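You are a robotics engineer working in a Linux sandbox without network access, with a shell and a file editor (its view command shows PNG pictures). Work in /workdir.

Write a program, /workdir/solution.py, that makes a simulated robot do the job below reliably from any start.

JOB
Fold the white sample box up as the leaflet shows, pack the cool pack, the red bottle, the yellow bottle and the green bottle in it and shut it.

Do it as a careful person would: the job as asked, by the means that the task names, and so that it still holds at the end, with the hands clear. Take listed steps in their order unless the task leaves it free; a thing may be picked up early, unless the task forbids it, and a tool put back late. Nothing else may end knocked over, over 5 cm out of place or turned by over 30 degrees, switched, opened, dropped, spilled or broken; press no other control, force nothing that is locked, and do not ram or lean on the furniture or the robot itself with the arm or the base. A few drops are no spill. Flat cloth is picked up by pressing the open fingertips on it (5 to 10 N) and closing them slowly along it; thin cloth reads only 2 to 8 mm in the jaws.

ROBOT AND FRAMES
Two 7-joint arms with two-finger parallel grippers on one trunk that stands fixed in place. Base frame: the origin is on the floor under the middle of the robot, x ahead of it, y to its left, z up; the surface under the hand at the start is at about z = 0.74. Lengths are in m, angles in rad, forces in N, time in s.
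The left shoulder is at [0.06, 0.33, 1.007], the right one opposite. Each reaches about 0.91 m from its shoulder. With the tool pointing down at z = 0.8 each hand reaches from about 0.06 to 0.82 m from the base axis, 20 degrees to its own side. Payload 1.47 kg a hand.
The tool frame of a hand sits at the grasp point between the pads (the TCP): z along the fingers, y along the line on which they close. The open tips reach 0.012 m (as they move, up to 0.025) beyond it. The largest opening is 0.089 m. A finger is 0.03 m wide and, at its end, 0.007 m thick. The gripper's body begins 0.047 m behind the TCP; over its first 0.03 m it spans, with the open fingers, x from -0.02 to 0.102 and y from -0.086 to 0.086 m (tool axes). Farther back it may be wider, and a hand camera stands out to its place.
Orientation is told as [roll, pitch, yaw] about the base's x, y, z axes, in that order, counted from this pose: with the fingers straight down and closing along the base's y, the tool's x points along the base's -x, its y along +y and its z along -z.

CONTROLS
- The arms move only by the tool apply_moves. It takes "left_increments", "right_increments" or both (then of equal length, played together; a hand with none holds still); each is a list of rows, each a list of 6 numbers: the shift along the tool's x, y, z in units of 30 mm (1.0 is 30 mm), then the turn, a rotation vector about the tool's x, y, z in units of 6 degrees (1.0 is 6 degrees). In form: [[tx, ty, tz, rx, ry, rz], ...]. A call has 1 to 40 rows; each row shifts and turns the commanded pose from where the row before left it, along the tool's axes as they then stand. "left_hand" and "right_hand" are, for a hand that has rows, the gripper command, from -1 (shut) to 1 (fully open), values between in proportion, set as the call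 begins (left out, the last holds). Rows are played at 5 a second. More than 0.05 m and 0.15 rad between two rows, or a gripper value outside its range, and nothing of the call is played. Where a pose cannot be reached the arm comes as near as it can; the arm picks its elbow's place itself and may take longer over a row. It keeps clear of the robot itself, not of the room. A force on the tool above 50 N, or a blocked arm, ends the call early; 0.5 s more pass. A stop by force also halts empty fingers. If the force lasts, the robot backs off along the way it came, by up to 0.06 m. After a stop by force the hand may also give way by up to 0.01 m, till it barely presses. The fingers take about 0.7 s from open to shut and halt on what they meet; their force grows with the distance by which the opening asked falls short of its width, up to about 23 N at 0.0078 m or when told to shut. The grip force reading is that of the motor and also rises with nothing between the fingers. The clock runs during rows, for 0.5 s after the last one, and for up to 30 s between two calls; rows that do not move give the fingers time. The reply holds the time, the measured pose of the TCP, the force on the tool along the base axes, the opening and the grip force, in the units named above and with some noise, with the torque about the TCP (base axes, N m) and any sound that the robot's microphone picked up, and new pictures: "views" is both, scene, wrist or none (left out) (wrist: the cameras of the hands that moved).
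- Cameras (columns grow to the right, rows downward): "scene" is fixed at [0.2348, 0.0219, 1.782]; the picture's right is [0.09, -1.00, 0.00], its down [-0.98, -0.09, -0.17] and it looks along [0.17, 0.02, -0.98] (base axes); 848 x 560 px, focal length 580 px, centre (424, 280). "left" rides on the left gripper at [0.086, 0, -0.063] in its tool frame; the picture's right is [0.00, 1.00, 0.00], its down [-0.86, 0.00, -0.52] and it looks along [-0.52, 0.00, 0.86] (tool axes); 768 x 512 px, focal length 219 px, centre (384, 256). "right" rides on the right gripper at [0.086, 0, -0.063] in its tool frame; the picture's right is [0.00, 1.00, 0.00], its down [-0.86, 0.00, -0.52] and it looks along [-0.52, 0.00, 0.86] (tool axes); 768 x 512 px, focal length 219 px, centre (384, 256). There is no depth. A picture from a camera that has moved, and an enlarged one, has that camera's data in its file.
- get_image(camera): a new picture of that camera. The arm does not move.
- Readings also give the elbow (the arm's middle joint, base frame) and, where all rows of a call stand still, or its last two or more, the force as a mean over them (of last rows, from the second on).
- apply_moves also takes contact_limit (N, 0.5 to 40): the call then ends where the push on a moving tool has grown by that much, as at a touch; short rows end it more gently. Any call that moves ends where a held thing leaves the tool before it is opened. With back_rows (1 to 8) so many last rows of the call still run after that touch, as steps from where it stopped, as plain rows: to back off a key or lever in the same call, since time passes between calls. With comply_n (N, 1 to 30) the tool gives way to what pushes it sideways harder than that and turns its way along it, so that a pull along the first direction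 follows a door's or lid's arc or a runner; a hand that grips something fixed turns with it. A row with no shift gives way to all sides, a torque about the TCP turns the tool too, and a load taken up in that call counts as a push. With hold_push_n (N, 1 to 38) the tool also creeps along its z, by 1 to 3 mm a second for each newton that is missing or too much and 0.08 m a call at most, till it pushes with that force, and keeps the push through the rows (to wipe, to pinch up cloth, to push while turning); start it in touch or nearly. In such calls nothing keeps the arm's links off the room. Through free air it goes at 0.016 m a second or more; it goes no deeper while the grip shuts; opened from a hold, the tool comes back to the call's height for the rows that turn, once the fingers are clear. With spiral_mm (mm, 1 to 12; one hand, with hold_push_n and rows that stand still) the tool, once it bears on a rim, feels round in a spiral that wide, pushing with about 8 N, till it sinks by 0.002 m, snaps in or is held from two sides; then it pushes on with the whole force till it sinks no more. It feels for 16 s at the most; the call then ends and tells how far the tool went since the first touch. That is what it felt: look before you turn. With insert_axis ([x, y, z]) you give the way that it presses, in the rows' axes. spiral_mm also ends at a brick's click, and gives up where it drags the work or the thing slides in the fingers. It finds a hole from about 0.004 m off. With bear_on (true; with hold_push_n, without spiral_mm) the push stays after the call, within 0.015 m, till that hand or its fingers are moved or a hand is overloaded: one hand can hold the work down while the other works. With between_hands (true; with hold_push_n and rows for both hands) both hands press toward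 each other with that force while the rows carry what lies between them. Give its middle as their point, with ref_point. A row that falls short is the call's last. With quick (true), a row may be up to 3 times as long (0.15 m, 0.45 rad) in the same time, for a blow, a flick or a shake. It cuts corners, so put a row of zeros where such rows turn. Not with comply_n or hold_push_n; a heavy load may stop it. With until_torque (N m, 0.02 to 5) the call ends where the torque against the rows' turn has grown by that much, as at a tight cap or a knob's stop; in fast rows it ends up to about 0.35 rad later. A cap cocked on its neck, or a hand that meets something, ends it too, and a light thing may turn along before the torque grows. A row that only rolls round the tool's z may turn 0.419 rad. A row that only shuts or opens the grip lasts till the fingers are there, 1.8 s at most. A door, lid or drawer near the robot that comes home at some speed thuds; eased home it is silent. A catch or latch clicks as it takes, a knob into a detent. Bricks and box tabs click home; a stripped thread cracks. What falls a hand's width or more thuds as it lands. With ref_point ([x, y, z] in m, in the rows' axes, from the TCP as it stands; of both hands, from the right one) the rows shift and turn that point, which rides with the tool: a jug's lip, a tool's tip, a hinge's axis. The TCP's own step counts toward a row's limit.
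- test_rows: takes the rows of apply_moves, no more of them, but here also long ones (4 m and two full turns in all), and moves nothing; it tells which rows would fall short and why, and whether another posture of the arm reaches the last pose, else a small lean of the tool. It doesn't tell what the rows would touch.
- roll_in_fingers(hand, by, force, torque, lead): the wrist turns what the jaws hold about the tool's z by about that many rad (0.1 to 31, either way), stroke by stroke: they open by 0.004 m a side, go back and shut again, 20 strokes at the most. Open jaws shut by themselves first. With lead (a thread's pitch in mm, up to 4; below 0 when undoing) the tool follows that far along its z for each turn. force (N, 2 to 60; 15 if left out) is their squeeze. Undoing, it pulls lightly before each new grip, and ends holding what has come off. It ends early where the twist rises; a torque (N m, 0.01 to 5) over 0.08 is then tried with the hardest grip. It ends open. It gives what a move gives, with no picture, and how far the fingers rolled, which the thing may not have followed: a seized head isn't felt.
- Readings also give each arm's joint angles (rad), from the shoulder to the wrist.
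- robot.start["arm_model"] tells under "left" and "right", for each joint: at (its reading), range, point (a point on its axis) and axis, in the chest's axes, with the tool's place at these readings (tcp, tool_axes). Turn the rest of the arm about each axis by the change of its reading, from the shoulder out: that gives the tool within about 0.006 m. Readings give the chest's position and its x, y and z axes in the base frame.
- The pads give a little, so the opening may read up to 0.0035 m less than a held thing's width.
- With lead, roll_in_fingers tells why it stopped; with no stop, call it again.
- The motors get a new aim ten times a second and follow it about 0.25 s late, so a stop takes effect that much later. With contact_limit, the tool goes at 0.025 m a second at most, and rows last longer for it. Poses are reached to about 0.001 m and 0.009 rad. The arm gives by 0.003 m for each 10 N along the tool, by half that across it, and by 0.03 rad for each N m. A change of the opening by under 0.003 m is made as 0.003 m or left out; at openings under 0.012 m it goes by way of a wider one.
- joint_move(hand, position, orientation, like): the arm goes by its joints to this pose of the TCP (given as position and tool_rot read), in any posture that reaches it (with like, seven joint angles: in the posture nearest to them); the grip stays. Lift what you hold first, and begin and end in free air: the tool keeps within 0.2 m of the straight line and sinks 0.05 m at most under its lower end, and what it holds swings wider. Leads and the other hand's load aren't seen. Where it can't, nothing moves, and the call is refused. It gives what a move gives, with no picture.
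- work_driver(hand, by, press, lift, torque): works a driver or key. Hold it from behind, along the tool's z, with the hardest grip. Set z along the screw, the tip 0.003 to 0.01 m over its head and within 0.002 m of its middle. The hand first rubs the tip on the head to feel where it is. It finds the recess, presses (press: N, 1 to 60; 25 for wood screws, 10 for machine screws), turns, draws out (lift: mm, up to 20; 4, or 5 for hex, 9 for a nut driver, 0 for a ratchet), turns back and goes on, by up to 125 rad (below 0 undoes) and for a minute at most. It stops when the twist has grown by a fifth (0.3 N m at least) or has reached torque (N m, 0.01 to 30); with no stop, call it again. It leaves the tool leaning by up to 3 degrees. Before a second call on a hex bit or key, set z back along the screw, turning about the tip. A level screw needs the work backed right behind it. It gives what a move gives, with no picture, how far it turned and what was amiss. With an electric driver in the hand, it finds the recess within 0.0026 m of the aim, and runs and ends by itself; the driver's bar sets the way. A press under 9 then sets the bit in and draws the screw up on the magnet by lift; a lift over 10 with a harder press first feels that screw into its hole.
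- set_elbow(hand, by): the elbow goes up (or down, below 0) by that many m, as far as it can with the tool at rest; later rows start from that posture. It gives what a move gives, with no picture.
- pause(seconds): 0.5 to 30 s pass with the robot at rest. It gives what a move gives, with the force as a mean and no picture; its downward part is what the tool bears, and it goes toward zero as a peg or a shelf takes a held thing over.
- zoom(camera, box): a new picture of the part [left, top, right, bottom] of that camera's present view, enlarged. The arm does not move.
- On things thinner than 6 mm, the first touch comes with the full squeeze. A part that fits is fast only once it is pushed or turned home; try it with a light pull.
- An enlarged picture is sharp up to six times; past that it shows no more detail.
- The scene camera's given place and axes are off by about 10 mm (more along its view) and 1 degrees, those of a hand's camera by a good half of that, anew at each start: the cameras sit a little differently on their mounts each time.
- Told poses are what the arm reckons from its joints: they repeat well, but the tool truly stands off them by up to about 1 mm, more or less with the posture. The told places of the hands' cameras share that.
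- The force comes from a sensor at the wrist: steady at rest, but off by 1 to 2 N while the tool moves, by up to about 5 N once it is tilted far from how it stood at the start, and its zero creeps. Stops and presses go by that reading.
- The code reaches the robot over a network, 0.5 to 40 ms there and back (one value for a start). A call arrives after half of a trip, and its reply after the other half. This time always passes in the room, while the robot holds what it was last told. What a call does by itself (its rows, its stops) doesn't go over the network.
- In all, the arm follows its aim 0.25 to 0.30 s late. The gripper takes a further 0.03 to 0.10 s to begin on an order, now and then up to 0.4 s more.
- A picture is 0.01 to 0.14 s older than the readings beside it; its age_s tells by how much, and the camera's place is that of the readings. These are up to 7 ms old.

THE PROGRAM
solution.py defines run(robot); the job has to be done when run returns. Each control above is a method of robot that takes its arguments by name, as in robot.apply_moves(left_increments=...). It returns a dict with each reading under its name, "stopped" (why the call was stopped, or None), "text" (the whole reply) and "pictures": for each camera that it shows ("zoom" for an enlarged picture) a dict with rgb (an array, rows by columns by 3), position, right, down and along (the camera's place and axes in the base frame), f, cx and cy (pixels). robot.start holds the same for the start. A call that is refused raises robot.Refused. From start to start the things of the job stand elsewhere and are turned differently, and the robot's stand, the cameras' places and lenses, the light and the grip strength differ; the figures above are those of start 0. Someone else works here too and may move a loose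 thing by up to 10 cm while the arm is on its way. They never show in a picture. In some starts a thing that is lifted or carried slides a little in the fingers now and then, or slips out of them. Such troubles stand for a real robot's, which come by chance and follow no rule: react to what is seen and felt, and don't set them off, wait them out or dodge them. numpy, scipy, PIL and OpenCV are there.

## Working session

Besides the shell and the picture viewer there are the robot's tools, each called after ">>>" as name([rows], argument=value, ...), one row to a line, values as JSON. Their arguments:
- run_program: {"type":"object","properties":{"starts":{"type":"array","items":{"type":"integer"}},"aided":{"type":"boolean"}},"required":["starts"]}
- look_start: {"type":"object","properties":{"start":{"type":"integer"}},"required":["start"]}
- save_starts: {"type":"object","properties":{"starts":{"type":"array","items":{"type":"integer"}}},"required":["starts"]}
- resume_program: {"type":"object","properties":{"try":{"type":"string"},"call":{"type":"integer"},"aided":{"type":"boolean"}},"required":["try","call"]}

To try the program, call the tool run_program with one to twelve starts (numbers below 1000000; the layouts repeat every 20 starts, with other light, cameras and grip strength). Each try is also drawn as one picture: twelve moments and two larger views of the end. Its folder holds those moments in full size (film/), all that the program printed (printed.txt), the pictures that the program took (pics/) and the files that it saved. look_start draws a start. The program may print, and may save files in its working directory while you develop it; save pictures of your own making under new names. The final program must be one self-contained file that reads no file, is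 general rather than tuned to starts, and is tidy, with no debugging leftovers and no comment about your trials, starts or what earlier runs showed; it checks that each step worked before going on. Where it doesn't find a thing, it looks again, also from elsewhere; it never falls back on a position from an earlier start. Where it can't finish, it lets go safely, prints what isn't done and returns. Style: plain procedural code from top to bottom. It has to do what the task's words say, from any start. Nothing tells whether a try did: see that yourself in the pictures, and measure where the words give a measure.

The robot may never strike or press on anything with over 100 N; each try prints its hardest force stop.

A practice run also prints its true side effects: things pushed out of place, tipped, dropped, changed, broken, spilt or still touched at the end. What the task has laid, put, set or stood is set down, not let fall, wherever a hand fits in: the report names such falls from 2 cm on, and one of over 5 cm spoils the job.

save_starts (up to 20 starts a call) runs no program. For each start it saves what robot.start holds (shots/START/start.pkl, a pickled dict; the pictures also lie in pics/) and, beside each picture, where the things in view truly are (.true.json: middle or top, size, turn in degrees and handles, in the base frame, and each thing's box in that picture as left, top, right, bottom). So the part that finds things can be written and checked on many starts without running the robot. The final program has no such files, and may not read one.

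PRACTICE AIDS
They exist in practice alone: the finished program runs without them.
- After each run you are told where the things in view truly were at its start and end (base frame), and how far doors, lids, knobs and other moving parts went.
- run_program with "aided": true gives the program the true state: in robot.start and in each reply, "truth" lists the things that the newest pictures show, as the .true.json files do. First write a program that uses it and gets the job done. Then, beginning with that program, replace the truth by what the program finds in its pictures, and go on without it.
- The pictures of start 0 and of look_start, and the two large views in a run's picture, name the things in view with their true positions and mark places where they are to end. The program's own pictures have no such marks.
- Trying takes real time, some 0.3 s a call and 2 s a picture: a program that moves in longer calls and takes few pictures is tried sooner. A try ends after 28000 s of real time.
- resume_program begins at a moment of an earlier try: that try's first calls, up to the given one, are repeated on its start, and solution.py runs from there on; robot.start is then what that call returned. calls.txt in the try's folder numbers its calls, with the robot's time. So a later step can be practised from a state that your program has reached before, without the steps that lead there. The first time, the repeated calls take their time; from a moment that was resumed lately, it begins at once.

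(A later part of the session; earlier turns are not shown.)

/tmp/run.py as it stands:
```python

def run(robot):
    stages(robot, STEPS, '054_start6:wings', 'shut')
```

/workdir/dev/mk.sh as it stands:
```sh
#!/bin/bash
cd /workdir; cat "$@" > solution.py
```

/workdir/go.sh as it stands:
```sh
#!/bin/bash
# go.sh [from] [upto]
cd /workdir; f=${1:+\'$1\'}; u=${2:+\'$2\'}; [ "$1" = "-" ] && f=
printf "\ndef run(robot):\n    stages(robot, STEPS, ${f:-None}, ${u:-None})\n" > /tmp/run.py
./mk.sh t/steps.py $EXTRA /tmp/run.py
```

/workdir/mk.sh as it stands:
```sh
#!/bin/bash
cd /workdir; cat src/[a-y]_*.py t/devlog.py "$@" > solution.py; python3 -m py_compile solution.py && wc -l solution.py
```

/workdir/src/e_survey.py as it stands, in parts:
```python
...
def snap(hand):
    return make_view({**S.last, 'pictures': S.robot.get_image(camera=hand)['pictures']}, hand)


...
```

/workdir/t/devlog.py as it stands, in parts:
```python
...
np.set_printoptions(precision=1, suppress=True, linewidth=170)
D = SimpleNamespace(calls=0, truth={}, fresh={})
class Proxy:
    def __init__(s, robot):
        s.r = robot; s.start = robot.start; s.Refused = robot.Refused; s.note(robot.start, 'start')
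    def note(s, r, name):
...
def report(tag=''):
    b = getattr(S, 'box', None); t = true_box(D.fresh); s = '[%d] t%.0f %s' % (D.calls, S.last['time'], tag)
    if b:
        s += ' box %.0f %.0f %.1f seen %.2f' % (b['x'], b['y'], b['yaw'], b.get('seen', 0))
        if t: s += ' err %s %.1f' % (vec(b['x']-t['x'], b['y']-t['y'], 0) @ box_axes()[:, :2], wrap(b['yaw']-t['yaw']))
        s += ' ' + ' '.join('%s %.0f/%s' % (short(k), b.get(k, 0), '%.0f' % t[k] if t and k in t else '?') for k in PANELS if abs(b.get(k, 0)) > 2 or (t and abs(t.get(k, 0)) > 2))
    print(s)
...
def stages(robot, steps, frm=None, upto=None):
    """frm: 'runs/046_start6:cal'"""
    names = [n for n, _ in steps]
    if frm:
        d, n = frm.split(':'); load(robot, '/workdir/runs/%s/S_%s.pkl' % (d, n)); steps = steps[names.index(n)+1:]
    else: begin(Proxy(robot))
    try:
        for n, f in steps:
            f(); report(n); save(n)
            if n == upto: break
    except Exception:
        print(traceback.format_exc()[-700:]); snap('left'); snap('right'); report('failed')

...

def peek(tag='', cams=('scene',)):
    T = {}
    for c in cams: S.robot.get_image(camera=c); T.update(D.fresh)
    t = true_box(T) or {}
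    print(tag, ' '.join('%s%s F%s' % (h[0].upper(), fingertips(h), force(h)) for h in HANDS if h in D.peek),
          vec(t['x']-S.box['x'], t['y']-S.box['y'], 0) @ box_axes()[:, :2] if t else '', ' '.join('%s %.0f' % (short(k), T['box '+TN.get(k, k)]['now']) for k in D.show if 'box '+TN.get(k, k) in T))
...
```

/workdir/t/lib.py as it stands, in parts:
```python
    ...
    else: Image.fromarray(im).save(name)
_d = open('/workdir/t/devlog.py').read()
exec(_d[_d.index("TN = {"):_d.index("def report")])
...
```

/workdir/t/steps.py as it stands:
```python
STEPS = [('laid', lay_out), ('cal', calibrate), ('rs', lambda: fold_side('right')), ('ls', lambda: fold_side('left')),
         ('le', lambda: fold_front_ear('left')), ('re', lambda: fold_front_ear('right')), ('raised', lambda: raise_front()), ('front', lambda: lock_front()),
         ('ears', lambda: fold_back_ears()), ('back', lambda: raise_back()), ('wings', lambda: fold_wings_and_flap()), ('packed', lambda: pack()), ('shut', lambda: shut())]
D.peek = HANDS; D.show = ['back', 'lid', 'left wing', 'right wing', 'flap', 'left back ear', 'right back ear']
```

>>> resume_program(try="054_start6", call=263, aided=true)

```text
start 6: the program ran to its end; ended at 679 s after 142 calls; force stops 0; side effects: none; picture: runs/059_start6/film.png
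truly, at the start (base frame, m): white sample box middle [0.473, 0.152, 0.741], turned -4.0 degrees; cool pack middle [0.52, -0.296, 0.758], turned -68.0 degrees; white sample box inside top [0.473, 0.154, 0.743], turned -4.0 degrees; red bottle middle [0.421, -0.214, 0.763], turned -68.0 degrees; yellow bottle middle [0.477, -0.191, 0.763], turned -68.0 degrees; green bottle middle [0.532, -0.168, 0.763], turned -68.0 degrees; white sample board middle [0.497, -0.24, 0.744], turned -68.0 degrees; white sample box front wall middle [0.466, 0.061, 0.741], turned to -0.0 degrees (shut 90.0, open 0.0); white sample box left side middle [0.355, 0.16, 0.741], turned to 0.0 degrees (shut 90.0, open 0.0); white sample box wall top middle [0.465, 0.037, 0.741], turned to -0.0 degrees (shut 90.0, open 0.0); white sample box back wall middle [0.479, 0.243, 0.741], turned to -0.0 degrees (shut 90.0, open 0.0); white sample box left front ear middle [0.349, 0.067, 0.741], turned to -0.0 degrees (shut 90.0, open 0.0); white sample box inner wall middle [0.463, 0.012, 0.741], turned to 0.0 degrees (shut 90.0, open 0.0); white sample box left back ear middle [0.361, 0.25, 0.741], turned to 0.0 degrees (shut 90.0, open 0.0); white sample box right side middle [0.591, 0.144, 0.741], turned to 0.0 degrees (shut 90.0, open 0.0); white sample box right front ear middle [0.584, 0.051, 0.741], turned to -0.0 degrees (shut 90.0, open 0.0)
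truly, at the end (base frame, m): white sample box inside top [0.418, 0.225, 0.743], turned -91.0 degrees; white sample box right lid wing middle [0.42, 0.132, 0.769], turned to 87.2 degrees (shut 90.0, open 0.0); white sample box left lid wing middle [0.422, 0.318, 0.769], turned to 87.2 degrees (shut 90.0, open 0.0); white sample box right side middle [0.416, 0.128, 0.763], turned to 88.9 degrees (shut 90.0, open 0.0); white sample box left side middle [0.418, 0.322, 0.763], turned to 88.9 degrees (shut 90.0, open 0.0); white sample box lid middle [0.424, 0.225, 0.785], turned to 92.2 degrees (shut 90.0, open 0.0); white sample box wall top middle [0.351, 0.226, 0.785], turned to 84.9 degrees (shut 90.0, open 0.0); white sample box back wall middle [0.487, 0.224, 0.763], turned to 87.0 degrees (shut 90.0, open 0.0); white sample box inner wall middle [0.354, 0.226, 0.764], turned to 94.2 degrees (shut 90.0, open 0.0); white sample board middle [0.497, -0.24, 0.744], turned -68.0 degrees; blue work t-shirt middle [0.705, 0.668, 0.784], its own corners (two of the hem, then the upper outer ends) [[0.799, 0.677, 0.745], [0.694, 0.649, 0.742], [0.785, 0.797, 0.752], [0.774, 0.608, 0.741]], the middle of its top edge [0.594, 0.7, 0.745], 12% lying open
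truly, parts that move: white sample box front wall turns from 90 (shut) to 0 (open) degrees: -0 at the start, -0 to 89.3 on the way, 89.3 at the end; white sample box left side turns from 90 (shut) to 0 (open) degrees: 0 at the start, 0 to 88.9 on the way, 88.9 at the end; white sample box wall top turns from 90 (shut) to 0 (open) degrees: -0 at the start, -0 to 84.9 on the way, 84.9 at the end; white sample box back wall turns from 90 (shut) to 0 (open) degrees: -0 at the start, -0 to 90.6 on the way, 87 at the end; white sample box left front ear turns from 90 (shut) to 0 (open) degrees: -0 at the start, -0 to 89.5 on the way, 89.5 at the end; white sample box inner wall turns from 90 (shut) to 0 (open) degrees: 0 at the start, 0 to 94.2 on the way, 94.2 at the end; white sample box left back ear turns from 90 (shut) to 0 (open) degrees: 0 at the start, 0 to 90.2 on the way, 89.4 at the end; white sample box right side turns from 90 (shut) to 0 (open) degrees: 0 at the start, 0 to 88.9 on the way, 88.9 at the end
 top 82/? inner 97/? back 39/40 flap 0/55 ls 89/89 lfe 90/? lbe 91/90 lw 49/49 rs 89/89 rfe 90/? rbe 91/90 rw 51/51
b83 L[-119.3   73.8  134.7] F[-0.9  0.1 -0.1] R[118.8  73.5 135.6] F[ 1.1  0.9 -0.3] [-0.4 -1.5] back 84 lid 5 lw 60 rw 58 flap 55 lbe 90 rbe 90
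b87 L[-88.3  65.8 144.3] F[-5.4  0.5 -0.5] R[ 86.8  66.6 145. ] F[5.1 0.5 0.5] [ 0.7 -3.5] back 86 lid 8 lw 91 rw 95 flap 55 lbe 90 rbe 90
l36 L[-86.1  13.7 114.6] F[-4.3 -0.2  1.5] R[ 86.7  14.2 115.2] F[4.4 1.  0.9] [ 0.6 -4. ] back 91 lid 35 lw 97 rw 97 flap 55 lbe 90 rbe 90
l58 L[-86.3  -5.7  82. ] F[-4.   0.4 -0. ] R[86.1 -5.8 82.5] F[4.4 0.5 1.4] [ 0.6 -4. ] back 91 lid 56 lw 96 rw 99 flap 55 lbe 90 rbe 90
l69 L[-86.4  -9.7  65.8] F[-4.3 -0.6  1.8] R[ 85.7 -10.4  66.3] F[3.7 0.5 0.8] [ 0.6 -3.6] back 90 lid 67 lw 94 rw 99 flap 55 lbe 90 rbe 90
[367] t634 tucked box 420 221 -90.8 seen 0.90 err [-0.9 -2. ] 0.2 front 90/89 top 82/85 inner 97/? back 88/91 lid 69/67 flap -2/55 ls 89/89 lfe 90/? lbe 91/90 lw 87/87 rs 89/89 rfe 90/? rbe 91/90 rw 87/87
backed L[-0.2 36.1 53.9] F[-0.6  2.3  1.8] R[90.1 -5.2 65.8] F[ 0.3  0.8 -0. ] [-0.2 -0.2] back 91 lid 67 lw 86 rw 86 flap 55 lbe 90 rbe 90
[376] t649 front box 418 223 -90.9 seen 0.78 err [ 0.7 -0.6] 0.0 front 90/89 top 82/85 inner 97/? back 91/91 lid 67/67 flap 57/55 ls 89/89 lfe 90/? lbe 91/90 lw 86/86 rs 89/89 rfe 90/? rbe 91/? rw 88/86
tuck L[-0.1 38.8 58.1] F[1.3 4.2 8.6] R[  0.3 -69.8  63.2] F[-0.2 -4.  -0.2] [-1.3  1. ] back 85 lid 70 lw 86 rw 86 flap 94 lbe 90
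e18 L[-0.1 37.5 51.8] F[0.5 4.3 5.4] R[ -0.2 -69.9  57.4] F[-0.3 -2.4 -0.1] [-1.3  1. ] back 86 lid 75 lw 87 rw 87 flap 96 lbe 89
e14 L[-0.3 35.8 49.4] F[1.4 3.9 3.8] R[ -0.2 -71.4  49. ] F[ 0.4 -2.8 -0. ] [-1.5  0.9] back 87 lid 78 lw 87 rw 87 flap 95 lbe 89
e11 L[-0.  34.9 47.8] F[1.6 4.  3.5] R[ -0.  -71.4  44.9] F[ 1.4 -3.1  1.8] [-1.7  0.9] back 87 lid 80 lw 87 rw 87 flap 96 lbe 89
   [395] STOP stopped in row 3 (left hand): the held thing left the tool; the commanded pose is now the 
[398] t668 press box 417 225 -90.5 seen 0.75 err [ 0.3 -0.3] 0.3 front 90/89 top 82/85 inner 97/94 back 88/87 lid 76/81 flap 92/93 ls 89/89 lfe 90/90 lbe 91/89 lw 86/87 rs 89/89 rfe 90/? rbe 91/? rw 88/87
pressed L[-197.6   64.5  176.8] F[-0.3  0.3 -0. ] R[ -0.7 -43.2  48. ] F[-0.5  0.2  3.2]  back 87 lid 92 lw 87 rw 87 flap 87 lbe 89
[405] t679 shut box 417 225 -90.6 seen 0.71 front 90/? top 82/? inner 97/? back 88/? lid 90/? flap 88/? ls 89/? lfe 90/? lbe 91/? lw 89/? rs 89/? rfe 90/? rbe 91/? rw 90/?
```

```bash
cd /workdir; head -20 runs/059_start6/printed.txt | cut -c1-220
```

```text
[278] t501 over box 425 221 -91.4 seen 0.85 err [-0.6 -0.9] -0.2 front 90/89 top 82/85 inner 97/94 back 41/40 ls 89/89 lfe 90/90 lbe 90/90 lw 50/49 rs 89/? rfe 90/? rbe 91/90 rw 52/?
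[285] cool pack at [-53.8   2.3   3. ] 90 miss 0.16 true [-53.3   3.8  13. ] 0 tilt 0
[295] t531 over box 425 222 -91.3 seen 0.85 err [-1.  -0.6] 0.4 front 90/89 top 82/85 inner 97/94 back 40/40 ls 89/89 lfe 90/90 lbe 90/90 lw 50/? rs 89/89 rfe 90/? rbe 90/90 rw 52/?
[302] red bottle at [-12.3   1.4   3. ] 90 miss 0.23 true [-11.1   1.1  18. ] 90 tilt 0
[316] t568 over box 426 222 -91.4 seen 0.83 err [-1.2  0. ] 0.3 front 90/89 top 82/85 inner 97/94 back 40/40 ls 89/89 lfe 90/90 lbe 90/90 lw 50/? rs 89/89 rfe 90/? rbe 90/90 rw 52/?
[323] yellow bottle at [21.   3.1  3. ] 87 miss 0.29 true [22.7  2.5 18. ] 89 tilt 0
[333] t598 over box 425 222 -91.3 seen 0.87 err [-0.9 -0.7] 0.4 front 90/89 top 82/85 inner 97/94 back 40/40 ls 89/? lfe 90/90 lbe 90/90 lw 50/? rs 89/89 rfe 90/? rbe 90/90 rw 52/51
[340] green bottle at [57.7  1.1  3. ] 89 miss 0.59 true [56.1  1.9 18. ] 89 tilt 0
[340] t609 packed box 425 222 -91.3 seen 0.81 err [-1.3 -0.2] 0.4 front 90/89 top 82/85 inner 97/94 back 40/40 ls 89/89 lfe 90/90 lbe 90/90 lw 50/49 rs 89/89 rfe 90/? rbe 90/90 rw 52/?
[343] t614 above box 426 220 -91.3 seen 0.78 err [0.4 0. ] 0.3 front 90/? top 82/? inner 97/? back 39/40 flap 0/55 ls 89/89 lfe 90/? lbe 91/90 lw 49/49 rs 89/89 rfe 90/? rbe 91/90 rw 51/51
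b83 L[-119.3   73.8  134.7] F[-0.9  0.1 -0.1] R[118.8  73.5 135.6] F[ 1.1  0.9 -0.3] [-0.4 -1.5] back 84 lid 5 lw 60 rw 58 flap 55 lbe 90 rbe 90
b87 L[-88.3  65.8 144.3] F[-5.4  0.5 -0.5] R[ 86.8  66.6 145. ] F[5.1 0.5 0.5] [ 0.7 -3.5] back 86 lid 8 lw 91 rw 95 flap 55 lbe 90 rbe 90
l36 L[-86.1  13.7 114.6] F[-4.3 -0.2  1.5] R[ 86.7  14.2 115.2] F[4.4 1.  0.9] [ 0.6 -4. ] back 91 lid 35 lw 97 rw 97 flap 55 lbe 90 rbe 90
l58 L[-86.3  -5.7  82. ] F[-4.   0.4 -0. ] R[86.1 -5.8 82.5] F[4.4 0.5 1.4] [ 0.6 -4. ] back 91 lid 56 lw 96 rw 99 flap 55 lbe 90 rbe 90
l69 L[-86.4  -9.7  65.8] F[-4.3 -0.6  1.8] R[ 85.7 -10.4  66.3] F[3.7 0.5 0.8] [ 0.6 -3.6] back 90 lid 67 lw 94 rw 99 flap 55 lbe 90 rbe 90
[367] t634 tucked box 420 221 -90.8 seen 0.90 err [-0.9 -2. ] 0.2 front 90/89 top 82/85 inner 97/? back 88/91 lid 69/67 flap -2/55 ls 89/89 lfe 90/? lbe 91/90 lw 87/87 rs 89/89 rfe 90/? rbe 91/90 rw 87/87
backed L[-0.2 36.1 53.9] F[-0.6  2.3  1.8] R[90.1 -5.2 65.8] F[ 0.3  0.8 -0. ] [-0.2 -0.2] back 91 lid 67 lw 86 rw 86 flap 55 lbe 90 rbe 90
[376] t649 front box 418 223 -90.9 seen 0.78 err [ 0.7 -0.6] 0.0 front 90/89 top 82/85 inner 97/? back 91/91 lid 67/67 flap 57/55 ls 89/89 lfe 90/? lbe 91/90 lw 86/86 rs 89/89 rfe 90/? rbe 91/? rw 88/86
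tuck L[-0.1 38.8 58.1] F[1.3 4.2 8.6] R[  0.3 -69.8  63.2] F[-0.2 -4.  -0.2] [-1.3  1. ] back 85 lid 70 lw 86 rw 86 flap 94 lbe 90
e18 L[-0.1 37.5 51.8] F[0.5 4.3 5.4] R[ -0.2 -69.9  57.4] F[-0.3 -2.4 -0.1] [-1.3  1. ] back 86 lid 75 lw 87 rw 87 flap 96 lbe 89
```

View /workdir/runs/059_start6/film.png

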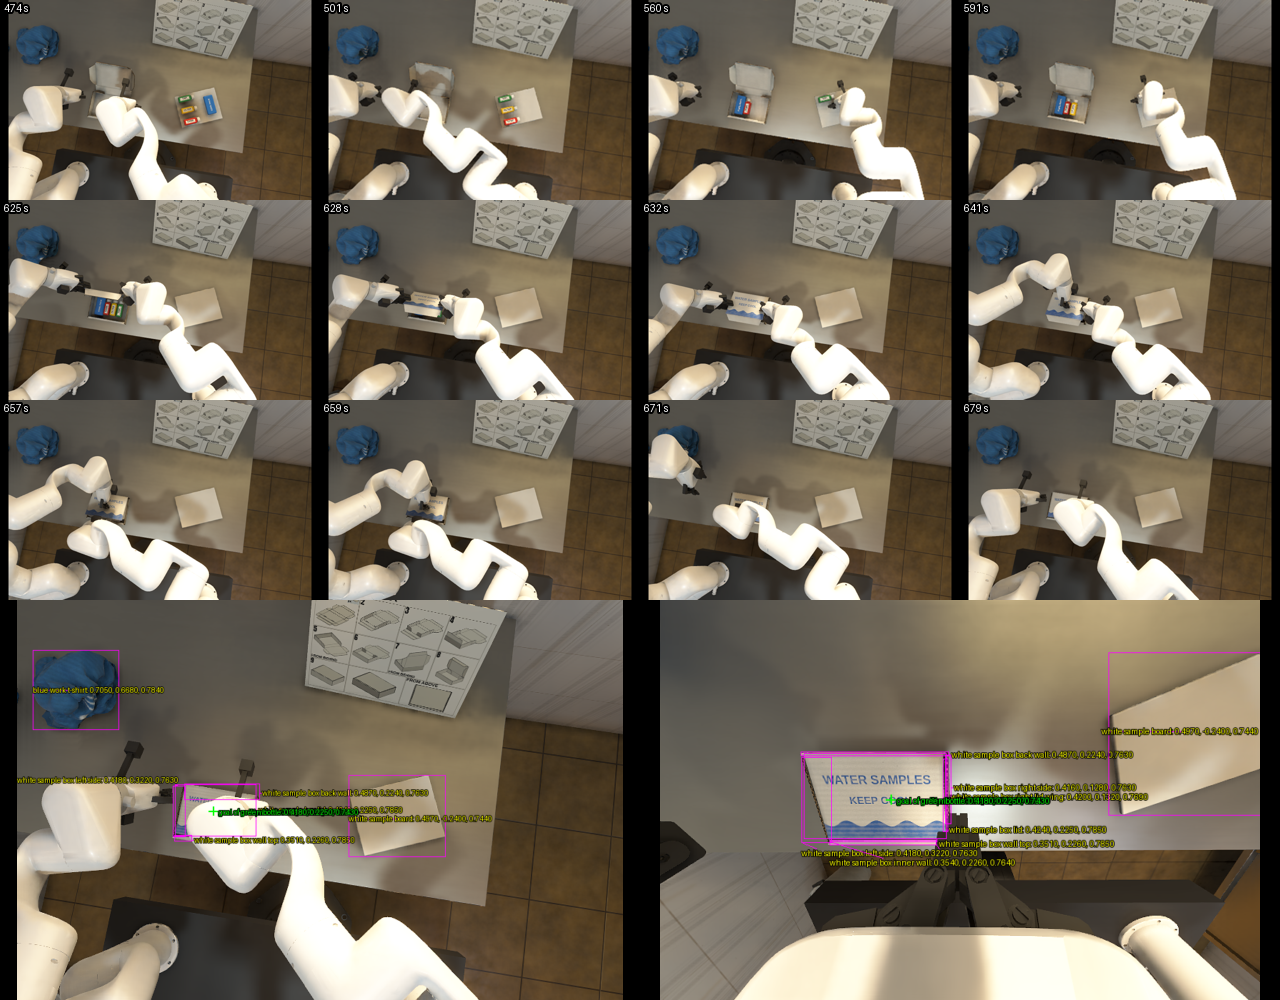

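```bash
cd /workdir; python3 - <<'E'
p='t/devlog.py'; s=open(p).read()
s=s.replace("D = SimpleNamespace(calls=0, truth={}, fresh={})\n","""D = SimpleNamespace(calls=0, truth={}, fresh={})
def print(*a):
    with open('log.txt', 'a') as f: builtins.print(*a, file=f)
""")
s=s.replace("""        print(traceback.format_exc()[-700:]); snap('left'); snap('right'); report('failed')""","""        print(traceback.format_exc()[-700:]); builtins.print('FAILED in', n, D.calls, traceback.format_exc().splitlines()[-1]); snap('left'); snap('right'); report('failed')""")
s=s.replace("def peek(tag='', cams=('scene',)):\n","def peek(tag='', cams=('scene',)):\n    if not D.peek: return\n")
open(p,'w').write(s)
E
echo "D.peek = ()" > t/nopeek.py; EXTRA=t/nopeek.py ./go.sh - 
```

```text
1745 solution.py
```

>>> run_program(starts=[0,1,2,3,4,5,7,8,9,10], aided=true)

```text
start 0: the program ran to its end; ended at 290 s after 152 calls; force stops 0; side effects: lab box front is still touched; lab box inner is still touched; lab box right side is still touched; picture: runs/060_start0/film.png
truly, at the start (base frame, m): white sample box middle [0.364, 0.216, 0.741], turned -48.0 degrees; cool pack middle [0.483, -0.037, 0.758], turned 62.0 degrees; white sample box inside top [0.365, 0.217, 0.743], turned -48.0 degrees; red bottle middle [0.482, -0.166, 0.763], turned 62.0 degrees; yellow bottle middle [0.429, -0.137, 0.763], turned 62.0 degrees; green bottle middle [0.376, -0.109, 0.763], turned 62.0 degrees; white sample board middle [0.454, -0.09, 0.744], turned 62.0 degrees; white sample box back wall middle [0.431, 0.277, 0.741], turned to -0.0 degrees (shut 90.0, open 0.0); white sample box right front ear middle [0.375, 0.066, 0.741], turned to -0.0 degrees (shut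 90.0, open 0.0); white sample box left side middle [0.285, 0.303, 0.741], turned to 0.0 degrees (shut 90.0, open 0.0); white sample box right side middle [0.444, 0.128, 0.741], turned to 0.0 degrees (shut 90.0, open 0.0); white sample box left back ear middle [0.352, 0.363, 0.741], turned to 0.0 degrees (shut 90.0, open 0.0); white sample box right back ear middle [0.51, 0.189, 0.741], turned to 0.0 degrees (shut 90.0, open 0.0); white sample box front wall middle [0.297, 0.155, 0.741], turned to -0.0 degrees (shut 90.0, open 0.0); white sample box lid middle [0.495, 0.334, 0.741], turned to 0.0 degrees (shut 90.0, open 0.0); white sample box wall top middle [0.278, 0.138, 0.741], turned to -0.0 degrees (shut 90.0, open 0.0)
truly, at the end (base frame, m): white sample box middle [0.403, 0.233, 0.743], turned -66.0 degrees; cool pack middle [0.483, -0.037, 0.758], turned 62.0 degrees; white sample box inside top [0.404, 0.234, 0.744], turned -66.0 degrees; red bottle middle [0.482, -0.166, 0.763], turned 62.0 degrees; yellow bottle middle [0.429, -0.137, 0.763], turned 62.0 degrees; green bottle middle [0.376, -0.109, 0.763], turned 62.0 degrees; white sample box right side middle [0.443, 0.145, 0.764], turned to 90.3 degrees (shut 90.0, open 0.0); white sample box left front ear middle [0.314, 0.27, 0.766], turned to 89.5 degrees (shut 90.0, open 0.0); white sample box inner wall middle [0.347, 0.208, 0.767], turned to 105.2 degrees (shut 90.0, open 0.0); white sample box front wall middle [0.34, 0.205, 0.765], turned to 89.5 degrees (shut 90.0, open 0.0); white sample box wall top middle [0.343, 0.206, 0.787], turned to 70.1 degrees (shut 90.0, open 0.0); white sample box right front ear middle [0.371, 0.143, 0.764], turned to 89.5 degrees (shut 90.0, open 0.0); white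 sample box left side middle [0.363, 0.322, 0.765], turned to 88.1 degrees (shut 90.0, open 0.0); white sample box right back ear middle [0.525, 0.182, 0.763], turned to -0.7 degrees (shut 90.0, open 0.0); white sample box back wall middle [0.485, 0.271, 0.742], turned to 0.5 degrees (shut 90.0, open 0.0); white sample box left back ear middle [0.444, 0.36, 0.764], turned to -3.2 degrees (shut 90.0, open 0.0)
truly, parts that move: white sample box back wall turns from 90 (shut) to 0 (open) degrees: -0 at the start, -0 to 5.7 on the way, 0.5 at the end; white sample box right front ear turns from 90 (shut) to 0 (open) degrees: -0 at the start, -11 to 166.5 on the way, 89.5 at the end; white sample box left side turns from 90 (shut) to 0 (open) degrees: 0 at the start, 0 to 142 on the way, 88.1 at the end; white sample box right side turns from 90 (shut) to 0 (open) degrees: 0 at the start, 0 to 140.1 on the way, 90.3 at the end; white sample box left back ear turns from 90 (shut) to 0 (open) degrees: 0 at the start, -15 to 0 on the way, -3.2 at the end; white sample box right back ear turns from 90 (shut) to 0 (open) degrees: 0 at the start, -11 to 0 on the way, -0.7 at the end; white sample box front wall turns from 90 (shut) to 0 (open) degrees: -0 at the start, -0 to 91.7 on the way, 89.5 at the end; white sample box lid turns from 90 (shut) to 0 (open) degrees: 0 at the start, 0 to 5 on the way, 5 at the end
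FAILED in front 150 <run_path>.Trouble: the front wall does not close up

start 1: the program ran to its end; ended at 783 s after 394 calls; force stops 0; side effects: none; picture: runs/060_start1/film.png
truly, at the start (base frame, m): white sample box middle [0.434, 0.331, 0.741], turned -46.0 degrees; cool pack middle [0.482, -0.095, 0.758], turned 27.0 degrees; white sample box inside top [0.435, 0.333, 0.743], turned -46.0 degrees; red bottle middle [0.407, -0.2, 0.763], turned 27.0 degrees; yellow bottle middle [0.38, -0.146, 0.763], turned 27.0 degrees; green bottle middle [0.353, -0.092, 0.763], turned 27.0 degrees; white sample board middle [0.428, -0.122, 0.744], turned 27.0 degrees; white sample box right front ear middle [0.45, 0.182, 0.741], turned to -0.0 degrees (shut 90.0, open 0.0); white sample box wall top middle [0.351, 0.25, 0.741], turned to -0.0 degrees (shut 90.0, open 0.0); white sample box front wall middle [0.369, 0.268, 0.741], turned to -0.0 degrees (shut 90.0, open 0.0); white sample box inner wall middle [0.334, 0.233, 0.741], turned to 0.0 degrees (shut 90.0, open 0.0); white sample box right side middle [0.516, 0.247, 0.741], turned to 0.0 degrees (shut 90.0, open 0.0); white sample box right back ear middle [0.581, 0.31, 0.741], turned to 0.0 degrees (shut 90.0, open 0.0); white sample box left front ear middle [0.285, 0.351, 0.741], turned to -0.0 degrees (shut 90.0, open 0.0); white sample box back wall middle [0.499, 0.395, 0.741], turned to -0.0 degrees (shut 90.0, open 0.0); white sample box left side middle [0.351, 0.416, 0.741], turned to 0.0 degrees (shut 90.0, open 0.0)
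truly, at the end (base frame, m): white sample box middle [0.417, 0.226, 0.741], turned -92.0 degrees; green bottle middle [0.417, 0.171, 0.758], turned -1.0 degrees; white sample box left lid wing middle [0.421, 0.318, 0.781], turned to 86.8 degrees (shut 90.0, open 0.0); white sample box left side middle [0.421, 0.322, 0.763], turned to 88.7 degrees (shut 90.0, open 0.0); white sample box lid middle [0.423, 0.225, 0.796], turned to 78.8 degrees (shut 90.0, open 0.0); white sample box left front ear middle [0.354, 0.298, 0.764], turned to 89.5 degrees (shut 90.0, open 0.0); white sample box lid flap middle [0.348, 0.228, 0.796], turned to 54.6 degrees (shut 90.0, open 0.0); white sample box wall top middle [0.351, 0.228, 0.785], turned to 82.8 degrees (shut 90.0, open 0.0); white sample box back wall middle [0.486, 0.223, 0.763], turned to 90.6 degrees (shut 90.0, open 0.0); white sample box front wall middle [0.348, 0.228, 0.763], turned to 89.3 degrees (shut 90.0, open 0.0); white sample box right lid wing middle [0.414, 0.133, 0.781], turned to 87.0 degrees (shut 90.0, open 0.0); white sample box right side middle [0.414, 0.129, 0.763], turned to 89.0 degrees (shut 90.0, open 0.0); white sample board middle [0.428, -0.122, 0.744], turned 27.0 degrees
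truly, parts that move: white sample box right front ear turns from 90 (shut) to 0 (open) degrees: -0 at the start, -10.8 to 166.4 on the way, 89.5 at the end; white sample box wall top turns from 90 (shut) to 0 (open) degrees: -0 at the start, -0 to 97.8 on the way, 82.8 at the end; white sample box front wall turns from 90 (shut) to 0 (open) degrees: -0 at the start, -0 to 91.7 on the way, 89.3 at the end; white sample box inner wall turns from 90 (shut) to 0 (open) degrees: 0 at the start, 0 to 109.1 on the way, 96.2 at the end; white sample box right side turns from 90 (shut) to 0 (open) degrees: 0 at the start, 0 to 140.1 on the way, 89 at the end; white sample box right back ear turns from 90 (shut) to 0 (open) degrees: 0 at the start, -10.8 to 172 on the way, 90 at the end; white sample box left front ear turns from 90 (shut) to 0 (open) degrees: -0 at the start, -17.9 to 169.4 on the way, 89.5 at the end; white sample box back wall turns from 90 (shut) to 0 (open) degrees: -0 at the start, -0.1 to 90.6 on the way, 90.6 at the end
FAILED in shut 392 <run_path>.Trouble: the right arm fell short of where it had to be

start 2: the program ran to its end; ended at 300 s after 155 calls; force stops 0; side effects: lab box right side is still touched; lab box left side is still touched; lab box inner is still touched; picture: runs/060_start2/film.png
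truly, at the start (base frame, m): white sample box middle [0.484, 0.243, 0.741], turned -48.0 degrees; cool pack middle [0.544, 0.017, 0.758], turned 109.0 degrees; white sample box inside top [0.485, 0.244, 0.743], turned -48.0 degrees; red bottle middle [0.638, -0.07, 0.763], turned 109.0 degrees; yellow bottle middle [0.581, -0.09, 0.763], turned 109.0 degrees; green bottle middle [0.524, -0.11, 0.763], turned 109.0 degrees; white sample box front wall middle [0.417, 0.182, 0.741], turned to -0.0 degrees (shut 90.0, open 0.0); white sample box wall top middle [0.398, 0.165, 0.741], turned to -0.0 degrees (shut 90.0, open 0.0); white sample box inner wall middle [0.38, 0.149, 0.741], turned to 0.0 degrees (shut 90.0, open 0.0); white sample box left front ear middle [0.336, 0.268, 0.741], turned to -0.0 degrees (shut 90.0, open 0.0); white sample box left side middle [0.404, 0.33, 0.741], turned to 0.0 degrees (shut 90.0, open 0.0); white sample box right front ear middle [0.495, 0.093, 0.741], turned to -0.0 degrees (shut 90.0, open 0.0); white sample board middle [0.563, -0.04, 0.744], turned 109.0 degrees; white sample box back wall middle [0.551, 0.304, 0.741], turned to -0.0 degrees (shut 90.0, open 0.0); white sample box right side middle [0.563, 0.156, 0.741], turned to 0.0 degrees (shut 90.0, open 0.0); white sample box left back ear middle [0.471, 0.391, 0.741], turned to 0.0 degrees (shut 90.0, open 0.0)
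truly, at the end (base frame, m): white sample box middle [0.455, 0.239, 0.741], turned -58.0 degrees; cool pack middle [0.544, 0.017, 0.758], turned 109.0 degrees; white sample box inside top [0.456, 0.24, 0.743], turned -58.0 degrees; red bottle middle [0.638, -0.07, 0.763], turned 109.0 degrees; yellow bottle middle [0.581, -0.09, 0.763], turned 109.0 degrees; green bottle middle [0.524, -0.11, 0.763], turned 109.0 degrees; white sample box left side middle [0.404, 0.322, 0.763], turned to 89.7 degrees (shut 90.0, open 0.0); white sample box right side middle [0.506, 0.157, 0.763], turned to 89.5 degrees (shut 90.0, open 0.0); white sample box right front ear middle [0.435, 0.146, 0.763], turned to 89.4 degrees (shut 90.0, open 0.0); white sample box left back ear middle [0.48, 0.371, 0.763], turned to -6.1 degrees (shut 90.0, open 0.0); white sample box left front ear middle [0.362, 0.264, 0.763], turned to 89.6 degrees (shut 90.0, open 0.0); white sample box inner wall middle [0.417, 0.216, 0.779], turned to 12.3 degrees (shut 90.0, open 0.0); white sample box wall top middle [0.397, 0.204, 0.784], turned to 96.1 degrees (shut 90.0, open 0.0); white sample box front wall middle [0.395, 0.203, 0.763], turned to 86.4 degrees (shut 90.0, open 0.0); white sample box right back ear middle [0.583, 0.204, 0.763], turned to -0.6 degrees (shut 90.0, open 0.0); white sample box back wall middle [0.532, 0.287, 0.741], turned to 0.0 degrees (shut 90.0, open 0.0)
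truly, parts that move: white sample box front wall turns from 90 (shut) to 0 (open) degrees: -0 at the start, -0.1 to 91.7 on the way, 86.4 at the end; white sample box wall top turns from 90 (shut) to 0 (open) degrees: -0 at the start, -0 to 96.3 on the way, 96.1 at the end; white sample box inner wall turns from 90 (shut) to 0 (open) degrees: 0 at the start, 0 to 12.3 on the way, 12.3 at the end; white sample box left front ear turns from 90 (shut) to 0 (open) degrees: -0 at the start, -19.5 to 169.9 on the way, 89.6 at the end; white sample box left side turns from 90 (shut) to 0 (open) degrees: 0 at the start, 0 to 143.7 on the way, 89.7 at the end; white sample box right front ear turns from 90 (shut) to 0 (open) degrees: -0 at the start, -11.4 to 167.9 on the way, 89.4 at the end; white sample box back wall turns from 90 (shut) to 0 (open) degrees: -0 at the start, -0 to 5.6 on the way, 0 at the end; white sample box right side turns from 90 (shut) to 0 (open) degrees: 0 at the start, 0 to 140.4 on the way, 89.5 at the end
FAILED in front 153 <run_path>.Trouble: the right side is not in the fingers

start 3: the program ran to its end; ended at 385 s after 198 calls; force stops 0; side effects: none; picture: runs/060_start3/film.png
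truly, at the start (base frame, m): white sample box middle [0.623, 0.116, 0.741], turned -30.0 degrees; cool pack middle [0.543, -0.148, 0.758], turned -6.0 degrees; white sample box inside top [0.624, 0.118, 0.743], turned -30.0 degrees; red bottle middle [0.423, -0.196, 0.763], turned -6.0 degrees; yellow bottle middle [0.43, -0.136, 0.763], turned -6.0 degrees; green bottle middle [0.436, -0.076, 0.763], turned -6.0 degrees; white sample box left back ear middle [0.566, 0.253, 0.741], turned to 0.0 degrees (shut 90.0, open 0.0); white sample box left side middle [0.521, 0.176, 0.741], turned to 0.0 degrees (shut 90.0, open 0.0); white sample box left lid wing middle [0.619, 0.325, 0.741], turned to 0.0 degrees (shut 90.0, open 0.0); white sample board middle [0.483, -0.142, 0.744], turned -6.0 degrees; white sample box back wall middle [0.668, 0.195, 0.741], turned to -0.0 degrees (shut 90.0, open 0.0); white sample box lid middle [0.711, 0.269, 0.741], turned to 0.0 degrees (shut 90.0, open 0.0); white sample box left front ear middle [0.474, 0.095, 0.741], turned to -0.0 degrees (shut 90.0, open 0.0); white sample box lid flap middle [0.752, 0.339, 0.741], turned to 0.0 degrees (shut 90.0, open 0.0); white sample box front wall middle [0.577, 0.038, 0.741], turned to -0.0 degrees (shut 90.0, open 0.0); white sample box wall top middle [0.565, 0.016, 0.741], turned to -0.0 degrees (shut 90.0, open 0.0)
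truly, at the end (base frame, m): white sample box middle [0.474, 0.21, 0.742], turned -59.0 degrees; cool pack middle [0.543, -0.148, 0.758], turned -6.0 degrees; white sample box inside top [0.476, 0.211, 0.743], turned -59.0 degrees; red bottle middle [0.423, -0.196, 0.763], turned -6.0 degrees; yellow bottle middle [0.43, -0.136, 0.763], turned -6.0 degrees; green bottle middle [0.436, -0.076, 0.763], turned -6.0 degrees; white sample box left side middle [0.424, 0.293, 0.763], turned to 88.4 degrees (shut 90.0, open 0.0); white sample box wall top middle [0.418, 0.175, 0.785], turned to 78.2 degrees (shut 90.0, open 0.0); white sample box inner wall middle [0.421, 0.177, 0.765], turned to 100.6 degrees (shut 90.0, open 0.0); white sample box front wall middle [0.415, 0.174, 0.763], turned to 89.4 degrees (shut 90.0, open 0.0); white sample box right side middle [0.524, 0.127, 0.763], turned to 89.9 degrees (shut 90.0, open 0.0); white sample box right back ear middle [0.602, 0.174, 0.763], turned to -0.7 degrees (shut 90.0, open 0.0); white sample box left back ear middle [0.5, 0.341, 0.763], turned to -4.2 degrees (shut 90.0, open 0.0); white sample box back wall middle [0.552, 0.257, 0.742], turned to -0.0 degrees (shut 90.0, open 0.0); white sample box right lid wing middle [0.683, 0.211, 0.742], turned to 0.7 degrees (shut 90.0, open 0.0); white sample box lid middle [0.625, 0.302, 0.742], turned to 0.0 degrees (shut 90.0, open 0.0)
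truly, parts that move: white sample box left back ear turns from 90 (shut) to 0 (open) degrees: 0 at the start, -15.8 to 0 on the way, -4.2 at the end; white sample box left side turns from 90 (shut) to 0 (open) degrees: 0 at the start, 0 to 142.4 on the way, 88.4 at the end; white sample box left lid wing turns from 90 (shut) to 0 (open) degrees: 0 at the start, -0.1 to 0.9 on the way, 0.9 at the end; white sample box back wall turns from 90 (shut) to 0 (open) degrees: -0 at the start, -0 to 5.8 on the way, -0 at the end; white sample box lid turns from 90 (shut) to 0 (open) degrees: 0 at the start, -0.1 to 5 on the way, 0 at the end; white sample box left front ear turns from 90 (shut) to 0 (open) degrees: -0 at the start, -15.8 to 169.4 on the way, 89.5 at the end; white sample box lid flap turns from 90 (shut) to 0 (open) degrees: 0 at the start, 0 to 0 on the way, 0 at the end; white sample box front wall turns from 90 (shut) to 0 (open) degrees: -0 at the start, -0 to 91.8 on the way, 89.4 at the end
FAILED in front 196 <run_path>.Trouble: the box does not stay in sight

start 4: the program ran to its end; ended at 340 s after 175 calls; force stops 0; side effects: lab box front is still touched; lab box inner is still touched; lab box right side is still touched; picture: runs/060_start4/film.png
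truly, at the start (base frame, m): white sample box middle [0.468, 0.206, 0.741], turned 98.0 degrees; cool pack middle [0.482, -0.045, 0.758], turned 44.0 degrees; white sample box inside top [0.467, 0.205, 0.743], turned 98.0 degrees; red bottle middle [0.441, -0.166, 0.763], turned 44.0 degrees; yellow bottle middle [0.4, -0.123, 0.763], turned 44.0 degrees; green bottle middle [0.358, -0.08, 0.763], turned 44.0 degrees; white sample board middle [0.438, -0.086, 0.744], turned 44.0 degrees; white sample box back wall middle [0.378, 0.194, 0.741], turned to -0.0 degrees (shut 90.0, open 0.0); white sample box left back ear middle [0.395, 0.077, 0.741], turned to 0.0 degrees (shut 90.0, open 0.0); white sample box right back ear middle [0.364, 0.311, 0.741], turned to 0.0 degrees (shut 90.0, open 0.0); white sample box lid middle [0.294, 0.183, 0.741], turned to 0.0 degrees (shut 90.0, open 0.0); white sample box left side middle [0.484, 0.088, 0.741], turned to 0.0 degrees (shut 90.0, open 0.0); white sample box right side middle [0.453, 0.323, 0.741], turned to 0.0 degrees (shut 90.0, open 0.0); white sample box front wall middle [0.558, 0.218, 0.741], turned to -0.0 degrees (shut 90.0, open 0.0); white sample box wall top middle [0.583, 0.221, 0.741], turned to -0.0 degrees (shut 90.0, open 0.0); white sample box left lid wing middle [0.305, 0.075, 0.741], turned to 0.0 degrees (shut 90.0, open 0.0)
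truly, at the end (base frame, m): white sample box middle [0.439, 0.234, 0.743], turned -60.0 degrees; cool pack middle [0.482, -0.045, 0.758], turned 44.0 degrees; white sample box inside top [0.441, 0.235, 0.745], turned -60.0 degrees; red bottle middle [0.441, -0.166, 0.763], turned 44.0 degrees; yellow bottle middle [0.4, -0.123, 0.763], turned 44.0 degrees; green bottle middle [0.358, -0.08, 0.763], turned 44.0 degrees; white sample box right side middle [0.487, 0.15, 0.765], turned to 90.3 degrees (shut 90.0, open 0.0); white sample box left front ear middle [0.348, 0.263, 0.767], turned to 89.6 degrees (shut 90.0, open 0.0); white sample box inner wall middle [0.385, 0.203, 0.768], turned to 109.8 degrees (shut 90.0, open 0.0); white sample box front wall middle [0.379, 0.2, 0.766], turned to 89.9 degrees (shut 90.0, open 0.0); white sample box wall top middle [0.383, 0.202, 0.788], turned to 69.7 degrees (shut 90.0, open 0.0); white sample box right front ear middle [0.416, 0.141, 0.765], turned to 89.6 degrees (shut 90.0, open 0.0); white sample box left side middle [0.392, 0.319, 0.766], turned to 88.1 degrees (shut 90.0, open 0.0); white sample box right back ear middle [0.566, 0.195, 0.763], turned to -0.5 degrees (shut 90.0, open 0.0); white sample box back wall middle [0.518, 0.279, 0.743], turned to 0.3 degrees (shut 90.0, open 0.0); white sample box left back ear middle [0.469, 0.365, 0.764], turned to -4.5 degrees (shut 90.0, open 0.0)
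truly, parts that move: white sample box back wall turns from 90 (shut) to 0 (open) degrees: -0 at the start, -0 to 5.2 on the way, 0.3 at the end; white sample box left back ear turns from 90 (shut) to 0 (open) degrees: 0 at the start, -16.8 to 0 on the way, -4.5 at the end; white sample box right back ear turns from 90 (shut) to 0 (open) degrees: 0 at the start, -12 to 0 on the way, -0.5 at the end; white sample box lid turns from 90 (shut) to 0 (open) degrees: 0 at the start, 0 to 5.3 on the way, 5.3 at the end; white sample box left side turns from 90 (shut) to 0 (open) degrees: 0 at the start, 0 to 142.6 on the way, 88.1 at the end; white sample box right side turns from 90 (shut) to 0 (open) degrees: 0 at the start, 0 to 140.7 on the way, 90.3 at the end; white sample box front wall turns from 90 (shut) to 0 (open) degrees: -0 at the start, -0 to 91.7 on the way, 89.9 at the end; white sample box wall top turns from 90 (shut) to 0 (open) degrees: -0 at the start, -0 to 98.2 on the way, 69.7 at the end
FAILED in front 173 <run_path>.Trouble: the front wall does not close up

start 5: the program ran to its end; ended at 772 s after 387 calls; force stops 0; side effects: none; picture: runs/060_start5/film.png
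truly, at the start (base frame, m): white sample box middle [0.487, 0.222, 0.741], turned 17.0 degrees; cool pack middle [0.451, -0.051, 0.758], turned -177.0 degrees; white sample box inside top [0.487, 0.223, 0.743], turned 17.0 degrees; red bottle middle [0.561, 0.015, 0.763], turned -177.0 degrees; yellow bottle middle [0.564, -0.045, 0.763], turned -177.0 degrees; green bottle middle [0.567, -0.105, 0.763], turned -177.0 degrees; white sample board middle [0.51, -0.048, 0.744], turned -177.0 degrees; white sample box inner wall middle [0.528, 0.087, 0.741], turned to 0.0 degrees (shut 90.0, open 0.0); white sample box left front ear middle [0.401, 0.099, 0.741], turned to -0.0 degrees (shut 90.0, open 0.0); white sample box left side middle [0.374, 0.188, 0.741], turned to 0.0 degrees (shut 90.0, open 0.0); white sample box left back ear middle [0.349, 0.274, 0.741], turned to 0.0 degrees (shut 90.0, open 0.0); white sample box back wall middle [0.461, 0.308, 0.741], turned to -0.0 degrees (shut 90.0, open 0.0); white sample box wall top middle [0.521, 0.111, 0.741], turned to -0.0 degrees (shut 90.0, open 0.0); white sample box left lid wing middle [0.333, 0.362, 0.741], turned to 0.0 degrees (shut 90.0, open 0.0); white sample box front wall middle [0.513, 0.135, 0.741], turned to -0.0 degrees (shut 90.0, open 0.0); white sample box lid middle [0.437, 0.39, 0.741], turned to 0.0 degrees (shut 90.0, open 0.0)
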